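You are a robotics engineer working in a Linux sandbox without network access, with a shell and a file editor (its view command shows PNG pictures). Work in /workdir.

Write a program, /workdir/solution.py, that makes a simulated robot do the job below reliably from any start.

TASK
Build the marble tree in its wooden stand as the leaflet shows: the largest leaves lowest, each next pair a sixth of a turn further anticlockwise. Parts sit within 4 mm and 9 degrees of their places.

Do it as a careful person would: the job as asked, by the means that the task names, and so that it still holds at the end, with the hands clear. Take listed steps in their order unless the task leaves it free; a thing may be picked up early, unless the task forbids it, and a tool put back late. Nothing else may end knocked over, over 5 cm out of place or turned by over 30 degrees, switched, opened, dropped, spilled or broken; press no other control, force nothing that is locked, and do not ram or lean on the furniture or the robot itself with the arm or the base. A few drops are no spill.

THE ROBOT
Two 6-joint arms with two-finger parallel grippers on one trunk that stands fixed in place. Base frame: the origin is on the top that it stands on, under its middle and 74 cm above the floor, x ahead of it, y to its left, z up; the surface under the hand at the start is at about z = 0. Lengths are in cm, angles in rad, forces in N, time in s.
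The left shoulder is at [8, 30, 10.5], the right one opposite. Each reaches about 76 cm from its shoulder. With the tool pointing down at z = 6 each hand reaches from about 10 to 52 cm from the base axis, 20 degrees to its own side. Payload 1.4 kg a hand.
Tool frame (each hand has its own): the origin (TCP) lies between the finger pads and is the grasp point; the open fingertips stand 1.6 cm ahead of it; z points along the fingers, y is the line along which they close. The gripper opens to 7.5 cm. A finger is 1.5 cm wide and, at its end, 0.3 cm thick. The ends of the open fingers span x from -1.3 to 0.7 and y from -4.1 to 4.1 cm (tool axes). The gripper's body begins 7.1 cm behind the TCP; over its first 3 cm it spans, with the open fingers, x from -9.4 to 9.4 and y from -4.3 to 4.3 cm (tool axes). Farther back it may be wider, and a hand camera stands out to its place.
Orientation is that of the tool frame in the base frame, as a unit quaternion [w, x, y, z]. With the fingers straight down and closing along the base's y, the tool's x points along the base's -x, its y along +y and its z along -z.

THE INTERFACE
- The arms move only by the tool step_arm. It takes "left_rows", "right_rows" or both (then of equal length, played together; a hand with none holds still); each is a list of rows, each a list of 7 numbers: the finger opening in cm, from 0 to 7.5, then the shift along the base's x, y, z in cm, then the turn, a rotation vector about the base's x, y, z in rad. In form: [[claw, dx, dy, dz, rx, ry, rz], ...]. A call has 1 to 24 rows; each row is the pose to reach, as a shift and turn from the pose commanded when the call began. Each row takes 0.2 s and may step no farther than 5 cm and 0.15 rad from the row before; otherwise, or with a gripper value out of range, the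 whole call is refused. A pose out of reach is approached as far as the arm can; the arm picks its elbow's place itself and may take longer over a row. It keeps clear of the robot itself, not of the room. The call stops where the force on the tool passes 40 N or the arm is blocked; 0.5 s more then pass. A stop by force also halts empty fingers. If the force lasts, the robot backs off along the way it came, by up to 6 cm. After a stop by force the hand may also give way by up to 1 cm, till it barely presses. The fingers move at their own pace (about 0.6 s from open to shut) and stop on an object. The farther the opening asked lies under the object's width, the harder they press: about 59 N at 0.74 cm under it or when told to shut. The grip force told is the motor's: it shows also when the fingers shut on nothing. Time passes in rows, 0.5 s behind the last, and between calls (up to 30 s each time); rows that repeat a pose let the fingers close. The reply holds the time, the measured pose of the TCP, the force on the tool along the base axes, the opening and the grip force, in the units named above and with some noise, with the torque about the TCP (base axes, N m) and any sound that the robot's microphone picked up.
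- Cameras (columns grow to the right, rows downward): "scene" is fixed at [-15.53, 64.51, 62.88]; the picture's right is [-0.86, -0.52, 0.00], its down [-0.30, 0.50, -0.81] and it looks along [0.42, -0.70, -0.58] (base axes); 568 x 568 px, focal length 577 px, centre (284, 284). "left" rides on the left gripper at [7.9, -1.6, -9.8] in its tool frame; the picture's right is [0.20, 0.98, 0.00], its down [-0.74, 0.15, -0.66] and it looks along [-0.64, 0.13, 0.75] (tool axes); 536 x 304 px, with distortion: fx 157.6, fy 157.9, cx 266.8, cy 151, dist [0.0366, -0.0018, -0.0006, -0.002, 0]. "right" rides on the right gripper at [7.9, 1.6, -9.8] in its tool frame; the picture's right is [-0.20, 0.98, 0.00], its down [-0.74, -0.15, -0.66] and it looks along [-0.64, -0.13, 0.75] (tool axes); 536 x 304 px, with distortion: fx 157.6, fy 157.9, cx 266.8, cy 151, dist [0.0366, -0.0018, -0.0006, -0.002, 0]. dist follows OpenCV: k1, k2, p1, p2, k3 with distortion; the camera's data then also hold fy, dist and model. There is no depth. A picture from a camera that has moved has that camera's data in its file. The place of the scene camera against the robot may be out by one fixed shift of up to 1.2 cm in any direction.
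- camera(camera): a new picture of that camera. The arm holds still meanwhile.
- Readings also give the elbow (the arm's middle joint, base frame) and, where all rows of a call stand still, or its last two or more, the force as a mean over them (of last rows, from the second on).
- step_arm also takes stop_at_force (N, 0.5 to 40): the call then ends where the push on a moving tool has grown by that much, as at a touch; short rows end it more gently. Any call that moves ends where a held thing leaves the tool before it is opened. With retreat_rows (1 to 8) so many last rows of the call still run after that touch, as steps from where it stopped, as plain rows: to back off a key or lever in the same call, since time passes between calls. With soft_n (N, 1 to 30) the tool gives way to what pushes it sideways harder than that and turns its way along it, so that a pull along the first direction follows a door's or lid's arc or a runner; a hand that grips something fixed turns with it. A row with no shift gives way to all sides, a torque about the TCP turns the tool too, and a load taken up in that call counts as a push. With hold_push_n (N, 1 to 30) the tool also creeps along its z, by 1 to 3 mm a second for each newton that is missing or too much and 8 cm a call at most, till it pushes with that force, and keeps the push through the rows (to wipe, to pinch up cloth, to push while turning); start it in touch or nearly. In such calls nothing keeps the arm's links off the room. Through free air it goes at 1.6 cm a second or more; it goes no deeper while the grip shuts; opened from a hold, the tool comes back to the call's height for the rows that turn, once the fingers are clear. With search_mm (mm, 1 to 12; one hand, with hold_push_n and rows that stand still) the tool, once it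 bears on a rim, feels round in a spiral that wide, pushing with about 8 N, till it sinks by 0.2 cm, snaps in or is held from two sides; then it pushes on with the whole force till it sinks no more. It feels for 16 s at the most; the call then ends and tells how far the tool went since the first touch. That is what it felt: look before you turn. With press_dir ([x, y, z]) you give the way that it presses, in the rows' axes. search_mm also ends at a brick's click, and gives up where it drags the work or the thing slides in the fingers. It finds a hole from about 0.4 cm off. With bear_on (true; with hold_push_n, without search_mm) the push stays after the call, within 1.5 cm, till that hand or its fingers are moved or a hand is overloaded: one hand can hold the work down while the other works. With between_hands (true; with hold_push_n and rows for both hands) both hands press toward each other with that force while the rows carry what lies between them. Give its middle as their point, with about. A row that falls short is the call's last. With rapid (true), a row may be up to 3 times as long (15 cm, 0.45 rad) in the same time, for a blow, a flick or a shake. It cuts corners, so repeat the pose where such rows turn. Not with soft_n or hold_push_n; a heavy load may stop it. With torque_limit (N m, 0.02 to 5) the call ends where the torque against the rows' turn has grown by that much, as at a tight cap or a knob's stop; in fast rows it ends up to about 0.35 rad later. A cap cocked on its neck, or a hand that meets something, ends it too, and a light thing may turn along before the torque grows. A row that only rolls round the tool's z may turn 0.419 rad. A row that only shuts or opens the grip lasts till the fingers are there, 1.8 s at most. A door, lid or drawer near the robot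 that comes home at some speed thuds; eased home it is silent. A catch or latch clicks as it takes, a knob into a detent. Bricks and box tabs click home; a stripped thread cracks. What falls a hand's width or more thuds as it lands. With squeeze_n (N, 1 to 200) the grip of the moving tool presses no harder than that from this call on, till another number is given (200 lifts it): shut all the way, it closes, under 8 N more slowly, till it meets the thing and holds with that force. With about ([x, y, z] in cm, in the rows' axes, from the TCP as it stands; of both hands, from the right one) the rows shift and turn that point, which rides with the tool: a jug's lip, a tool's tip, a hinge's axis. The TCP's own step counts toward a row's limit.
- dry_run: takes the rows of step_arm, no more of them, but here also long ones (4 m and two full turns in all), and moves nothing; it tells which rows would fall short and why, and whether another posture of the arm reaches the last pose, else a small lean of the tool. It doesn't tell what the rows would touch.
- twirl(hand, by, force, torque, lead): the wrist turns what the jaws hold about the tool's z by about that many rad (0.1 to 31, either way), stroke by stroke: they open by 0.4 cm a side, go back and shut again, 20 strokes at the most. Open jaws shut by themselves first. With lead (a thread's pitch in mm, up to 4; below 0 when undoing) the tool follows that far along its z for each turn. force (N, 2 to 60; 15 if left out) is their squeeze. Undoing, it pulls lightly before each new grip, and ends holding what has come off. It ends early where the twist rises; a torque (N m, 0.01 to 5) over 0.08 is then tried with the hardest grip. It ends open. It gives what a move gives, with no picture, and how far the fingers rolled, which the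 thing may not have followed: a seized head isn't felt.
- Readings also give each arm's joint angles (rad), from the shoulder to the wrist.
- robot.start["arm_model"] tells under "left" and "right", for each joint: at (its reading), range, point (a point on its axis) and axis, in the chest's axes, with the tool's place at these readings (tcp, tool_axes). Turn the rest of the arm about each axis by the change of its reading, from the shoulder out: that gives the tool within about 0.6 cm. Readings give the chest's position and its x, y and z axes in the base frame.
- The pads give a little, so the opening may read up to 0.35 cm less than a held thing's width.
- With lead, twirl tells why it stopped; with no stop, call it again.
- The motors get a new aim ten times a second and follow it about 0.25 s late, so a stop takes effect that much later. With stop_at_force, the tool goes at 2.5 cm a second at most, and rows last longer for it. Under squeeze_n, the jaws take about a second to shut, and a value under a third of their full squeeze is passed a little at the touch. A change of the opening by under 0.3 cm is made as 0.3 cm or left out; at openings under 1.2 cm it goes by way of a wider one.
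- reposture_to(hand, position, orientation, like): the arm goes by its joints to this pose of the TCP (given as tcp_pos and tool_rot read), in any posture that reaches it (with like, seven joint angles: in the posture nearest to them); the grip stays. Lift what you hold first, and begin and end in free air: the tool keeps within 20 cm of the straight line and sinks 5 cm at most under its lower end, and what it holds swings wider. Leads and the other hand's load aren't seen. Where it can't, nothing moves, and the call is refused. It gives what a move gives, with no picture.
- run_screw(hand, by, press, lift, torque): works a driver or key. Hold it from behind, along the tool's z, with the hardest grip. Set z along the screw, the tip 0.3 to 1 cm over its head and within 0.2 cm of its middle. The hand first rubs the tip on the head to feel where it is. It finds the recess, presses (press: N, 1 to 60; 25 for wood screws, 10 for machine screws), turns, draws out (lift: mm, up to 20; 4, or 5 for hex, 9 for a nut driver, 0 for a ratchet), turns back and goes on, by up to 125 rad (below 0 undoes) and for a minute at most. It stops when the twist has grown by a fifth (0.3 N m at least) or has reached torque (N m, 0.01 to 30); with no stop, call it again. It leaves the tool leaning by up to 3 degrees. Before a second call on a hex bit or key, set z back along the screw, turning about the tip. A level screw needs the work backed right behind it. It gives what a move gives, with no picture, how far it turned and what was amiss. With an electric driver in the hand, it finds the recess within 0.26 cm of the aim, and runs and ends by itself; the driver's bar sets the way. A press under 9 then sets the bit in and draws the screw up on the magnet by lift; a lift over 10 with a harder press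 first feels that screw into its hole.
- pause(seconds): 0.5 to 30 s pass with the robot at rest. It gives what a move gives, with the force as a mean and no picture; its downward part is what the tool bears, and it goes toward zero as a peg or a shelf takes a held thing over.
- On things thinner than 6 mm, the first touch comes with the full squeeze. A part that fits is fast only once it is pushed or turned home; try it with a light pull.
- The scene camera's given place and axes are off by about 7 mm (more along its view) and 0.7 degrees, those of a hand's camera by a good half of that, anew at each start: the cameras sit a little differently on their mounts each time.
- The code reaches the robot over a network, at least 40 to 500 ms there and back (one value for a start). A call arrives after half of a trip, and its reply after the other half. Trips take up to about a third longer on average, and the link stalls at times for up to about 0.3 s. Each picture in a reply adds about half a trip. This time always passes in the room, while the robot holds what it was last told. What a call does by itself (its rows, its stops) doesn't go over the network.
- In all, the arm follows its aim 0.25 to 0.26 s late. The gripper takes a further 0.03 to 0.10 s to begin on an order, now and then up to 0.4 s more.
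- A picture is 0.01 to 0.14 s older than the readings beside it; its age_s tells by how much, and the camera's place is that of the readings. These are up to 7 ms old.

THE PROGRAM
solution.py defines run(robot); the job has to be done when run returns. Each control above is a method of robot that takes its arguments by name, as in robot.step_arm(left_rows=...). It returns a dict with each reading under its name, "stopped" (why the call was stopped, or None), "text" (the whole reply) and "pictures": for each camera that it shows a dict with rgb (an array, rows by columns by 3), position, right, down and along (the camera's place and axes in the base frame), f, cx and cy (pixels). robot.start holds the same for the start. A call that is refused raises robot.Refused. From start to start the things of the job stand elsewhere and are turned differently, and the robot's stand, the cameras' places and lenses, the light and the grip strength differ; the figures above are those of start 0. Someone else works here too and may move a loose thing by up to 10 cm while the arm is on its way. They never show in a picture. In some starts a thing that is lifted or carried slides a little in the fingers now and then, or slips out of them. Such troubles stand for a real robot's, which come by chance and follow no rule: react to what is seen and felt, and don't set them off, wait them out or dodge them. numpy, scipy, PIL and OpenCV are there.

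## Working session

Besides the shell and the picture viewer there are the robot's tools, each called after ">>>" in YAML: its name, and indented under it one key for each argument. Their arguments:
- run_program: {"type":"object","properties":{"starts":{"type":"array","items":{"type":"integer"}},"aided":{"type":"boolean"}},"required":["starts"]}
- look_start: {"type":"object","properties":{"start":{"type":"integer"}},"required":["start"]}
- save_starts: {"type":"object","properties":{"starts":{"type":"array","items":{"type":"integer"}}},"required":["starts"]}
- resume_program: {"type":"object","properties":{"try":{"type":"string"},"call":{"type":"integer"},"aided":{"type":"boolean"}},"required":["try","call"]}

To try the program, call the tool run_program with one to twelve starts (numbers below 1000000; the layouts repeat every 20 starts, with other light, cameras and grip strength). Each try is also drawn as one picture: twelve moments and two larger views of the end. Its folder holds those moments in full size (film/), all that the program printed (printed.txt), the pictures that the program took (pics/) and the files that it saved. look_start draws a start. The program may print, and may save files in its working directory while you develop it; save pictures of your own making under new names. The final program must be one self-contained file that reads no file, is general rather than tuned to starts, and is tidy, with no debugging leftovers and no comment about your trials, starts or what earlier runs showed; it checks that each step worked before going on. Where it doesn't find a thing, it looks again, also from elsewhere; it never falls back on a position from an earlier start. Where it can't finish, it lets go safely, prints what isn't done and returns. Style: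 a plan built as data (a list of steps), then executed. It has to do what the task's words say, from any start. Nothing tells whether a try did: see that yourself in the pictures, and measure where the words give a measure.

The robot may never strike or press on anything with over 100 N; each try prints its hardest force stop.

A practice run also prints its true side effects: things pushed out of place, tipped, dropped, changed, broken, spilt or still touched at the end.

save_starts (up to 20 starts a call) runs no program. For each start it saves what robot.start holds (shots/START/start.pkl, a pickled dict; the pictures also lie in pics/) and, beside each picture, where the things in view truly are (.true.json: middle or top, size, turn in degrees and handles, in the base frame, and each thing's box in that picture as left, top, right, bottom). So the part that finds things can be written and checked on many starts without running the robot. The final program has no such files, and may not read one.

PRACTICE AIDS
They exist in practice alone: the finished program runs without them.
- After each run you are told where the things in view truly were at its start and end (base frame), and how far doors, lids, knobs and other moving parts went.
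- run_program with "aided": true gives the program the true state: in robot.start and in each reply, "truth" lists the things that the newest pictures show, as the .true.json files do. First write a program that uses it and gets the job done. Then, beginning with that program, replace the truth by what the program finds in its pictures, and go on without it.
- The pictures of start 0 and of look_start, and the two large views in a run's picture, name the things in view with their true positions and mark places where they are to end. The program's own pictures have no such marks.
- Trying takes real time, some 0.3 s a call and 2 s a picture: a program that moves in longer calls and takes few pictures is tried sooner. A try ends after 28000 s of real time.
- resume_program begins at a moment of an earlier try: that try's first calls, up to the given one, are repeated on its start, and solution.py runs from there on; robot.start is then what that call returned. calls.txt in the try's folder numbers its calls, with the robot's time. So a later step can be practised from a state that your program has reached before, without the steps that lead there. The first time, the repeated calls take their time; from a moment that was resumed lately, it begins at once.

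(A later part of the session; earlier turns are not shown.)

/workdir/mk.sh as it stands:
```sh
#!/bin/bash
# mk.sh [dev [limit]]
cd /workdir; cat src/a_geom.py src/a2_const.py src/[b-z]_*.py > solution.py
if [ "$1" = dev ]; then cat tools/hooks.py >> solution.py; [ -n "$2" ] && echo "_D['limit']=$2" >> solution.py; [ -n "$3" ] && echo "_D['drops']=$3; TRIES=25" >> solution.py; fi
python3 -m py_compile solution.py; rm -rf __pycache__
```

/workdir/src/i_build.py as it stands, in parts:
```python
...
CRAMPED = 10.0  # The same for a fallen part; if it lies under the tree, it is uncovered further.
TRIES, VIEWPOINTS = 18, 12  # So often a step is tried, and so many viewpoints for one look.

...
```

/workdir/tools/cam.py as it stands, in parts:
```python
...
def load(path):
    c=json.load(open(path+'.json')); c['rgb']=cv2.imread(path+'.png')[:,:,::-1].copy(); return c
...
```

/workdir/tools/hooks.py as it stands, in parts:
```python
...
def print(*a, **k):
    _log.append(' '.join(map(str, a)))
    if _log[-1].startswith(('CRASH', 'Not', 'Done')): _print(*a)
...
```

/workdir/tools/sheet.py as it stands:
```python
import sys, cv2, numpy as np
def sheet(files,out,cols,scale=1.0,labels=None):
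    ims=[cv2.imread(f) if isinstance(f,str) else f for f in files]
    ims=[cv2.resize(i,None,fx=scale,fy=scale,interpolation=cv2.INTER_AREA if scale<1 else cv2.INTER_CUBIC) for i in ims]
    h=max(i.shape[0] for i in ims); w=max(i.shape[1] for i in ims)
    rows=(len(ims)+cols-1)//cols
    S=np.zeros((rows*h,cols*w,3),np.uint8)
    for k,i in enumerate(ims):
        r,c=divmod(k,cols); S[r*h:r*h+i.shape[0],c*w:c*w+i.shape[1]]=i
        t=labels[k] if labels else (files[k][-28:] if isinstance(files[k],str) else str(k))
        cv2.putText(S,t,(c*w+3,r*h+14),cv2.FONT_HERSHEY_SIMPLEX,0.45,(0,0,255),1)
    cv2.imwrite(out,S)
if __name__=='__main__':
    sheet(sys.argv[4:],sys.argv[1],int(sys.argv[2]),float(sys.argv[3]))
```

```bash
cd /workdir && cat > tools/q9.py <<'E'
# grip widths after shutting, by nominal width
from dev import *
from collections import defaultdict
W=defaultdict(list)
for d in sorted(g for r in sys.argv[1:] for g in glob.glob(f'runs/{r}_*')):
    C=pickle.load(open(d+'/calls.pkl','rb')); op={}
    for n,k,r in C:
        for h in ('left','right'):
            if h+'_rows' in k:
                o=k[h+'_rows'][-1][0]
                if o==0 and op.get(h): W[round(op[h],1)].append((r[h+'_grip_width'],d[5:],n))
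                op[h]=o
for o,v in W.items():
    v.sort(); print(o,len(v),v[:4],np.percentile([x[0] for x in v],[5,50,95]),v[-6:])
E
python3 tools/q9.py 032 034 036; grep -A12 "did not get hold" runs/036_start210/debug.txt | cut -c1-150; grep -A3 "look#2[23] \|look#2[67] " runs/036_start210/debug.txt runs/034_start141/debug.txt | grep "ABS\|turn" | cut -c1-140
```

```text
3.0 164 [(0.0, '034_start141', 173), (0.0, '036_start210', 116), (1.07, '032_start133', 20), (1.08, '032_start123', 20)] [1.08 1.1  1.12] [(1.12, '034_start145', 120), (1.12, '034_start145', 203), (1.12, '034_start145', 274), (1.12, '034_start145', 339), (1.12, '034_start145', 436), (1.13, '034_start137', 364)]
3.8 169 [(0.0, '034_start135', 139), (2.64, '032_start124', 48), (2.64, '032_start124', 222), (2.64, '032_start124', 334)] [2.64 2.67 2.7 ] [(2.71, '032_start132', 116), (2.71, '032_start132', 381), (2.71, '034_start138', 63), (2.71, '034_start138', 274), (2.71, '034_start138', 340), (2.72, '034_start145', 371)]
5.0 28 [(3.06, '032_start131', 459), (3.06, '034_start142', 418), (3.07, '032_start123', 565), (3.07, '034_start135', 587)] [3.06 3.1  3.14] [(3.13, '036_start137', 425), (3.14, '032_start125', 469), (3.14, '032_start129', 442), (3.14, '034_start139', 426), (3.14, '034_start144', 481), (3.15, '032_start128', 519)]
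4.1 2 [(2.68, '034_start145', 420), (2.69, '032_start125', 390)] [2.68 2.69 2.69] [(2.68, '034_start145', 420), (2.69, '032_start125', 390)]
4.6 2 [(3.02, '034_start144', 432), (3.12, '034_start144', 460)] [3.02 3.07 3.12] [(3.02, '034_start144', 432), (3.12, '034_start144', 460)]
Trouble: the fingers did not get hold of the trunk piece.
  move right cost 1.45 true w1.2 at [ 22.2  -33.47   0.39] lean 0 (tilt 16 side 0 head 45) to [21.43 -8.44  4.2 ] lean 0 (tilt 16 side 0 head 83) cpu 
  look#24 call121 r sta0.64 pur0.97 bud1.00 tru0.99 tru1.00 tru0.78 tru0.93 tru0.78 tru1.00
      ABS [-0.07 -0.14 -0.05 -2.73  0.06  0.  ]
    turn trunk piece 9 [-0.08 -0.14 -0.05  5.01  0.15  0.  ]
    settle call123 miss [-0.17 -0.02  0.03] [-0.14  0.07 -0.32] lead [-0.17 -0.04 -0.28] F [-0.3, -0.4, 1.8] w 3.0
  look#25 call125 r sta0.54 pur0.96 bud0.98 tru0.82 tru1.00 tru0.76 tru0.98 tru0.98 tru0.96
      ABS [-0.08 -0.15 -0.04  3.43  0.29  0.  ]
    turn trunk piece 30 [-0.07 -0.15 -0.04  0.65  0.47  0.  ]
    settle call126 miss [ 0.03 -0.19  0.04] [-0.28 -0.09 -0.08] lead [-0.   -0.02 -0.3 ] F [-0.4, 0.2, 0.3] w 3.0
    settle call127 miss [0.07 0.08 0.05] [-0.27 -0.1  -0.09] lead [-0.02  0.16 -0.32] F [-0.6, 0.4, 0.6] w 3.0
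    grasp call128 miss [-0.02 -0.02  0.02] [-0.23 -0.22 -0.05] lead [-0.05  0.12 -0.34] F [-0.2, 0.2, 0.5] w 3.0
    settle call135 miss [-0.17  0.01  0.02] [-0.03 -0.21 -0.14] lead [-0.05  0.12 -0.34] F [1.1, 0.7, 0.4] w 1.1
runs/036_start210/debug.txt-      ABS [-0.09 -0.17 -0.05 -1.04  0.13  0.  ]
runs/036_start210/debug.txt-    turn trunk piece 13 [-0.09 -0.18 -0.05  1.03  0.14  0.  ]
runs/036_start210/debug.txt-      ABS [-0.1  -0.17 -0.06  0.77  0.15  0.  ]
runs/036_start210/debug.txt-    turn trunk piece 37 [-0.1  -0.17 -0.06 -0.58  0.16  0.  ]
runs/034_start141/debug.txt-      ABS [-0.09 -0.04 -0.01 -0.06  0.03  0.  ]
runs/034_start141/debug.txt-      ABS [-0.25 -0.4  -0.03  0.57  0.29  0.  ]
runs/034_start141/debug.txt-    turn trunk piece 6 [-0.25 -0.39 -0.03  1.    0.19  0.  ]
runs/034_start141/debug.txt-      ABS None
runs/034_start141/debug.txt-    turn trunk piece 6 None
```

```bash
cd /workdir && python3 - <<'E'
import pickle
for d,ns in (('036_start210',(115,116,117)),('034_start135',(139,))):
    for n,k,r in pickle.load(open(f'runs/{d}/calls.pkl','rb')):
        if n in ns: print(d,n,{a:r[a] for a in r if a.startswith('right') and any(x in a for x in ('tcp','force','width'))},r['time'],[l for l in r['text'].split('\n') if not l.startswith(('left','right_','time','chest'))][:3])
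E
ls runs/036_start210/pics | sed -n 28,40p | tr '\n' ' '
```

```text
036_start210 115 {'right_tcp_pos': [22.18, -32.92, 4.06], 'right_force': [-0.7, -0.5, 0.8], 'right_grip_width': 3.0, 'right_gripper_force': 0.1} 190.7 ["right joints allow a turn about the tool's z of: [0.698, -1.047]"]
036_start210 116 {'right_tcp_pos': [22.14, -32.92, 3.93], 'right_force': [0.9, 0.9, 0.6], 'right_mean force': [0.32, 0.29, 0.45], 'right_grip_width': 0.0, 'right_gripper_force': 40.4} 192.0 ["right joints allow a turn about the tool's z of: [0.698, -1.047]"]
036_start210 117 {'right_tcp_pos': [22.13, -32.93, 3.92], 'right_force': [0.1, 0.5, 0.6], 'right_mean force': [0.32, 0.45, 0.03], 'right_grip_width': 3.0, 'right_gripper_force': 0.0} 193.3 ["right joints allow a turn about the tool's z of: [0.698, -1.047]"]
034_start135 139 {'right_tcp_pos': [20.79, 29.03, 5.55], 'right_force': [-0.5, -0.9, 0.9], 'right_mean force': [-0.18, -0.54, 0.63], 'right_grip_width': 0.0, 'right_gripper_force': 41.9} 243.5 ["right joints allow a turn about the tool's z of: [2.269, -1.222]"]
051_right.png 054_right.json 054_right.png 058_right.json 058_right.png 063_right.json 063_right.png 077_left.json 077_left.png 078_right.json 078_right.png 082_left.json 082_left.png 
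```

```bash
cd /workdir && python3 - <<'E'
import cv2,numpy as np,pickle
ims=[cv2.imread(f'runs/036_start210/pics/{n}_right.png') for n in ('109','112','121','125')]
ims=[cv2.resize(i[60:280,130:430],None,fx=2,fy=2,interpolation=cv2.INTER_CUBIC) for i in ims]
cv2.imwrite('view/g210.png',np.vstack([np.hstack(ims[:2]),np.hstack(ims[2:])]))
for n,k,r in pickle.load(open('runs/036_start210/calls.pkl','rb')):
    if 110<=n<=131: print(n,r['right_tcp_pos'],r['right_tool_rot'],r['right_grip_width'],r['right_force'])
E
```

```text
[ WARN:0@0.008] global loadsave.cpp:275 findDecoder imread_('runs/036_start210/pics/109_right.png'): can't open/read file: check file path/integrity
[ WARN:0@0.008] global loadsave.cpp:275 findDecoder imread_('runs/036_start210/pics/112_right.png'): can't open/read file: check file path/integrity
[ WARN:0@0.008] global loadsave.cpp:275 findDecoder imread_('runs/036_start210/pics/121_right.png'): can't open/read file: check file path/integrity
[ WARN:0@0.008] global loadsave.cpp:275 findDecoder imread_('runs/036_start210/pics/125_right.png'): can't open/read file: check file path/integrity
Traceback (most recent call last):
  File "<stdin>", line 3, in <module>
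TypeError: 'NoneType' object is not subscriptable
```

View /workdir/view/g210.png

```text
The path /workdir/view/g210.png does not exist. Please provide a valid path.
```

```bash
cd /workdir && python3 - <<'E'
import cv2,numpy as np,pickle
S=pickle.load(open('runs/036_start210/snaps.pkl','rb'))
ims=[S[n]['pics'][0][1]['rgb'][:,:,::-1] for n in (22,23,24,25)]
ims=[cv2.resize(np.ascontiguousarray(i[60:280,130:430]),None,fx=2,fy=2,interpolation=cv2.INTER_CUBIC) for i in ims]
cv2.imwrite('view/g210.png',np.vstack([np.hstack(ims[:2]),np.hstack(ims[2:])]))
for n,k,r in pickle.load(open('runs/036_start210/calls.pkl','rb')):
    if 110<=n<=131: print(n,r['right_tcp_pos'],r['right_tool_rot'],r['right_grip_width'],r['right_force'])
for n in (23,24): print([(t['centre'],t['yaw']) for t in S[n]['pics'][0][2] if 'trunk p' in t['name']])
E
```

```text
110 [22.26, -32.96, 5.33] [0.167, 0.587, 0.782, -0.125] 3.0 [-0.2, 0.5, 0.1]
111 [22.25, -32.96, 5.33] [0.167, 0.587, 0.782, -0.125] 3.0 [0.3, -0.3, 0.3]
113 [22.27, -32.74, 5.39] [0.166, 0.599, 0.774, -0.126] 3.0 [-0.3, 0.0, 0.0]
114 [22.3, -32.9, 5.29] [0.166, 0.599, 0.773, -0.126] 3.0 [0.1, 0.2, 0.5]
115 [22.18, -32.92, 4.06] [0.166, 0.598, 0.773, -0.126] 3.0 [-0.7, -0.5, 0.8]
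116 [22.14, -32.92, 3.93] [0.163, 0.598, 0.774, -0.128] 0.0 [0.9, 0.9, 0.6]
117 [22.13, -32.93, 3.92] [0.163, 0.598, 0.774, -0.128] 3.0 [0.1, 0.5, 0.6]
118 [22.1, -32.97, 10.59] [0.161, 0.598, 0.774, -0.13] 3.0 [-0.1, -0.2, -0.6]
119 [22.6, -33.7, 10.39] [0.135, -0.377, 0.915, 0.054] 3.0 [0.0, 1.3, 0.6]
120 [22.59, -33.7, 10.38] [0.134, -0.377, 0.915, 0.054] 3.0 [0.3, 0.2, 0.8]
122 [22.74, -28.68, 10.26] [0.193, -0.359, 0.909, 0.085] 3.0 [0.3, -0.3, 1.2]
123 [22.65, -28.36, 5.42] [0.195, -0.358, 0.909, 0.086] 3.0 [-0.3, -0.4, 1.8]
124 [22.64, -28.36, 5.41] [0.195, -0.358, 0.909, 0.086] 3.0 [-0.4, 0.4, -0.8]
126 [22.84, -28.44, 5.46] [0.196, -0.327, 0.922, 0.075] 3.0 [-0.4, 0.2, 0.3]
127 [22.88, -28.17, 5.47] [0.196, -0.327, 0.922, 0.075] 3.0 [-0.6, 0.4, 0.6]
128 [22.78, -28.28, 4.14] [0.197, -0.327, 0.921, 0.075] 3.0 [-0.2, 0.2, 0.5]
129 [22.78, -28.19, 4.01] [0.197, -0.328, 0.921, 0.075] 1.1 [0.9, -0.2, 2.6]
130 [22.74, -28.24, 9.58] [0.192, -0.328, 0.922, 0.077] 1.1 [-0.3, -0.3, -0.9]
131 [21.1, -9.38, 11.63] [0.15, -0.645, 0.734, 0.153] 1.1 [-0.4, -0.9, -0.7]
[([21.5, -8.4, 3.5], -68.0), ([22.3, -33.3, 2.3], -104.0), ([22.3, -39.5, 2.3], -68.0), ([28.4, -27.1, 2.3], -81.0), ([28.5, -33.3, 2.3], -96.0), ([28.5, -39.5, 2.3], -73.0)]
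[([21.5, -8.4, 3.5], -68.0), ([23.2, -28.0, 2.3], -111.0), ([22.3, -39.5, 2.3], -68.0), ([28.4, -27.1, 2.3], -81.0), ([28.5, -33.3, 2.3], -96.0), ([28.5, -39.5, 2.3], -73.0)]
```

View /workdir/view/g210.png

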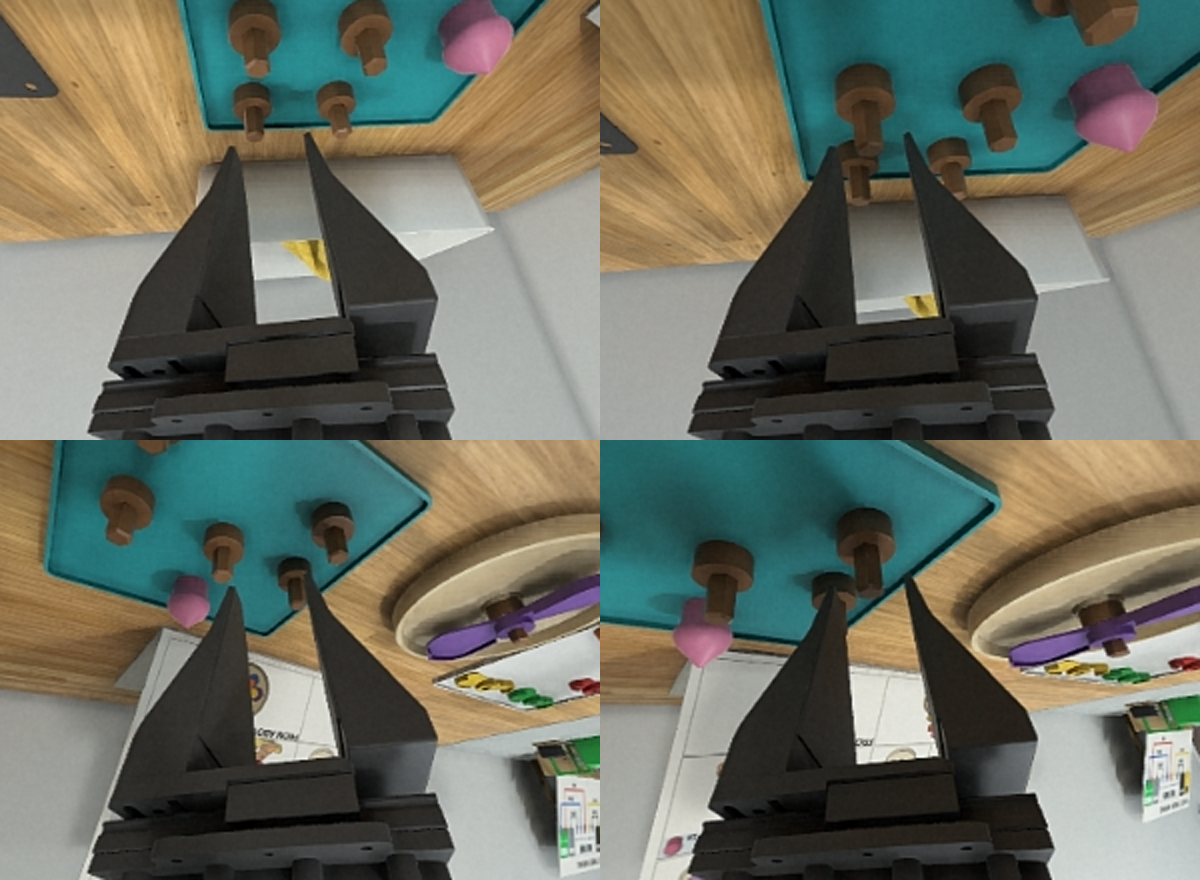

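```bash
cd /workdir && awk '/== put on the blue/,/== put on trunk piece 3/' runs/034_start135/debug.txt | grep "move\|look#\|ABS\|Trouble\|grasp" | head -32 | cut -c1-150; python3 - <<'E'
import cv2,numpy as np,pickle
S=pickle.load(open('runs/034_start135/snaps.pkl','rb'))
ims=[S[n]['pics'][0][1]['rgb'][:,:,::-1] for n in (22,24,25,26)]
ims=[cv2.resize(np.ascontiguousarray(i[30:230,130:430]),None,fx=2,fy=2,interpolation=cv2.INTER_CUBIC) for i in ims]
cv2.imwrite('view/g135.png',np.vstack([np.hstack(ims[:2]),np.hstack(ims[2:])]))
for n in (21,22,23,24,25,26): print(n,[(t['centre'],t['yaw']) for t in S[n]['pics'][0][2] if 'blue' in t['name']])
for n,k,r in pickle.load(open('runs/034_start135/calls.pkl','rb')):
    if 133<=n<=139: print(n,r['right_tcp_pos'],r['right_grip_width'],r['right_force'])
E
```

```text
  move right cost 2.16 true w2.8 at [22.15 28.02  0.39] lean 0 (tilt 40 side 0 head 91) to [33.91 -7.67  5.59] lean 0 (tilt 40 side 0 head 58) cpu 22
  look#21 call132 r blu0.95 gre0.94 red0.92
      ABS [ 0.01  0.29 -0.   -0.18  0.28  0.  ]
  look#22 call135 r blu0.94 gre0.85 red0.85
      ABS [ 0.04  0.25 -0.   -0.26  0.16  0.  ]
    grasp call137 miss [-0.09 -0.02  0.29] [-0.03 -0.11 -0.05] lead [ 0.01 -0.12 -0.17] F [-0.7, -0.9, -0.7] w 3.8
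    grasp call138 miss [ 0.08 -0.05  0.36] [-0.07 -0.49 -0.1 ] lead [ 0.01 -0.12 -0.17] F [0.2, -0.2, -0.2] w 3.8
Trouble: the fingers did not get hold of the blue leaf pair.
  move left cost 2.60 true w2.8 at [22.14 27.95  0.4 ] lean 0 (tilt 25 side -0 head 31) to [33.9  -7.69  5.59] lean 0 (tilt 25 side 0 head -2) cpu 23
  look#23 call146 l blu0.98 gre0.94 yel1.00 red0.96
      ABS [-0.03 -0.02  0.01  0.06  0.68  0.  ]
  look#24 call150 l blu0.96 gre0.96 yel1.00 red0.92
      ABS [-0.06 -0.02  0.01  0.15  0.57  0.  ]
    grasp call155 miss [0.28 0.08 0.44] [-0.3  -1.16  0.13] lead [-0.16  0.07 -0.25] F [-0.7, -0.1, 3.6] w 3.85
    grasp call156 miss [0.58 0.18 0.35] [ 0.12 -1.92  0.17] lead [-0.16  0.07 -0.25] F [-1.4, 0.6, 6.8] w 3.85
    grasp call157 miss [0.83 0.25 0.29] [ 0.4  -2.67  0.09] lead [-0.16  0.07 -0.25] F [-2.0, 0.7, 7.5] w 3.85
Trouble: the fingers did not get hold of the blue leaf pair.
  move left cost 2.27 true w2.8 at [22.14 29.07  0.41] lean 1 (tilt 1 side -0 head -45) to [29.16 14.72  0.4 ] lean 0 (tilt 0 side 0 head -51) cpu 26
  look#25 call162 l blu0.97 gre1.00 yel1.00 ora0.98 red1.00
      ABS [-0.14  0.07  0.01  0.62  0.4   0.  ]
  look#26 call166 l blu0.97 ora0.94 red1.00
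      ABS [-0.15  0.06  0.02  0.59  0.49  0.  ]
    grasp call168 miss [-0.09  0.02  0.05] [-0.2  -0.52  0.08] lead [-0.15  0.02 -0.31] F [0.8, 0.0, 2.8] w 3.85
  move left cost 0.44 true w2.8 at [29.12 14.59  0.4 ] lean 0 (tilt 25 side 0 head -21) to [33.82 -7.61  5.59] lean 0 (tilt 25 side 0 head -47) cpu 28
  look#27 call179 l sta0.52 pur0.85 blu0.98 gre0.95 yel0.99 ora1.00 red0.93 tru0.91 tru0.82
      ABS [0.03 0.1  0.   0.55 0.07 0.  ]
  look#28 call182 l sta0.39 pur0.95 blu0.98 gre0.89 yel1.00 ora0.94 red0.91 tru0.91 tru0.91
      ABS [ 0.03  0.09 -0.    0.56  0.22  0.  ]
    grasp call184 miss [0.08 0.09 0.07] [-0.29 -0.51 -0.08] lead [-0.15 -0.01 -0.39] F [-0.3, 0.1, 1.2] w 3.8
  look#29 call193 lr sta0.88 pur0.87 blu0.91 yel0.62 bud0.74 tru0.92 tru1.00 tru0.79 tru0.89 tru0.89 |285/315 273/313 127/137 166/187
  look#30 call201 lr sta0.88 pur0.92 blu0.92 yel0.67 bud0.88 tru0.91 tru1.00 tru0.90 tru0.89 tru0.92 |296/315 294/316 117/131 172/188
  look#31 call209 lr sta0.78 pur0.90 blu0.92 yel0.58 bud0.99 tru0.86 tru1.00 tru0.90 tru0.98 tru0.92 |289/315 284/315 119/129 179/195
21 [([22.1, 27.7, 1.0], -89.0)]
22 [([22.1, 27.7, 1.0], -89.0)]
23 [([22.2, 29.1, 1.0], -90.0)]
24 [([22.2, 29.1, 1.0], -90.0)]
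25 [([23.2, 29.0, 1.0], -89.0)]
26 [([23.2, 29.0, 1.0], -89.0)]
133 [20.37, 29.03, 6.21] 3.8 [-0.5, 1.4, 0.8]
134 [20.38, 29.02, 6.19] 3.8 [0.2, 1.9, 0.5]
136 [20.73, 28.84, 6.25] 3.8 [0.0, 1.0, 0.6]
137 [20.71, 28.88, 5.41] 3.8 [-0.7, -0.9, -0.7]
138 [20.78, 29.03, 5.49] 3.8 [0.2, -0.2, -0.2]
139 [20.79, 29.03, 5.55] 0.0 [-0.5, -0.9, 0.9]
```

View /workdir/view/g135.png

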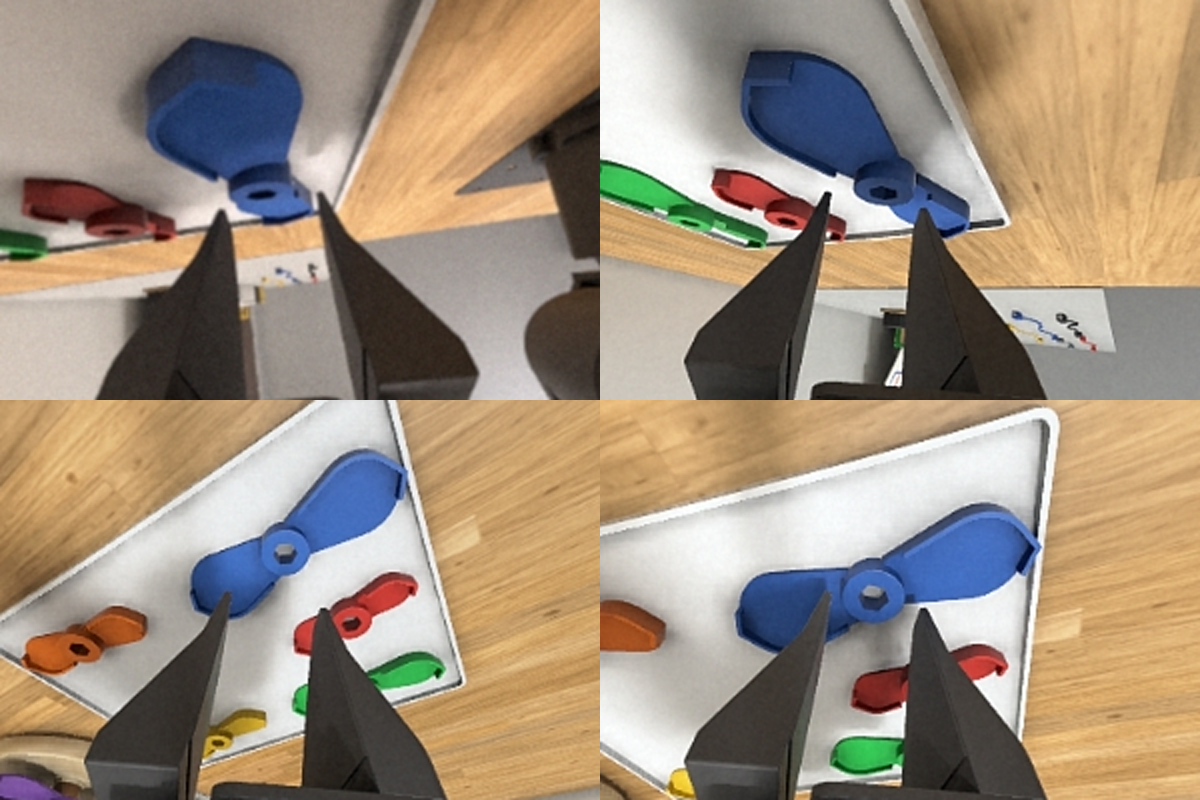

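```bash
cd /workdir && tools/edit.sh <<'E'
sub('i_build.py','TRIES, VIEWPOINTS = 18, 12 ','TRIES, VIEWPOINTS = 18, 16 ')
E
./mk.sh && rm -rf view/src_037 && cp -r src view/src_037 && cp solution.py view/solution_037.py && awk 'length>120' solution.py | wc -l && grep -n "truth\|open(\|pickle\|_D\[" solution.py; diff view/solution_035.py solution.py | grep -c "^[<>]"
```

```text
0
38
```

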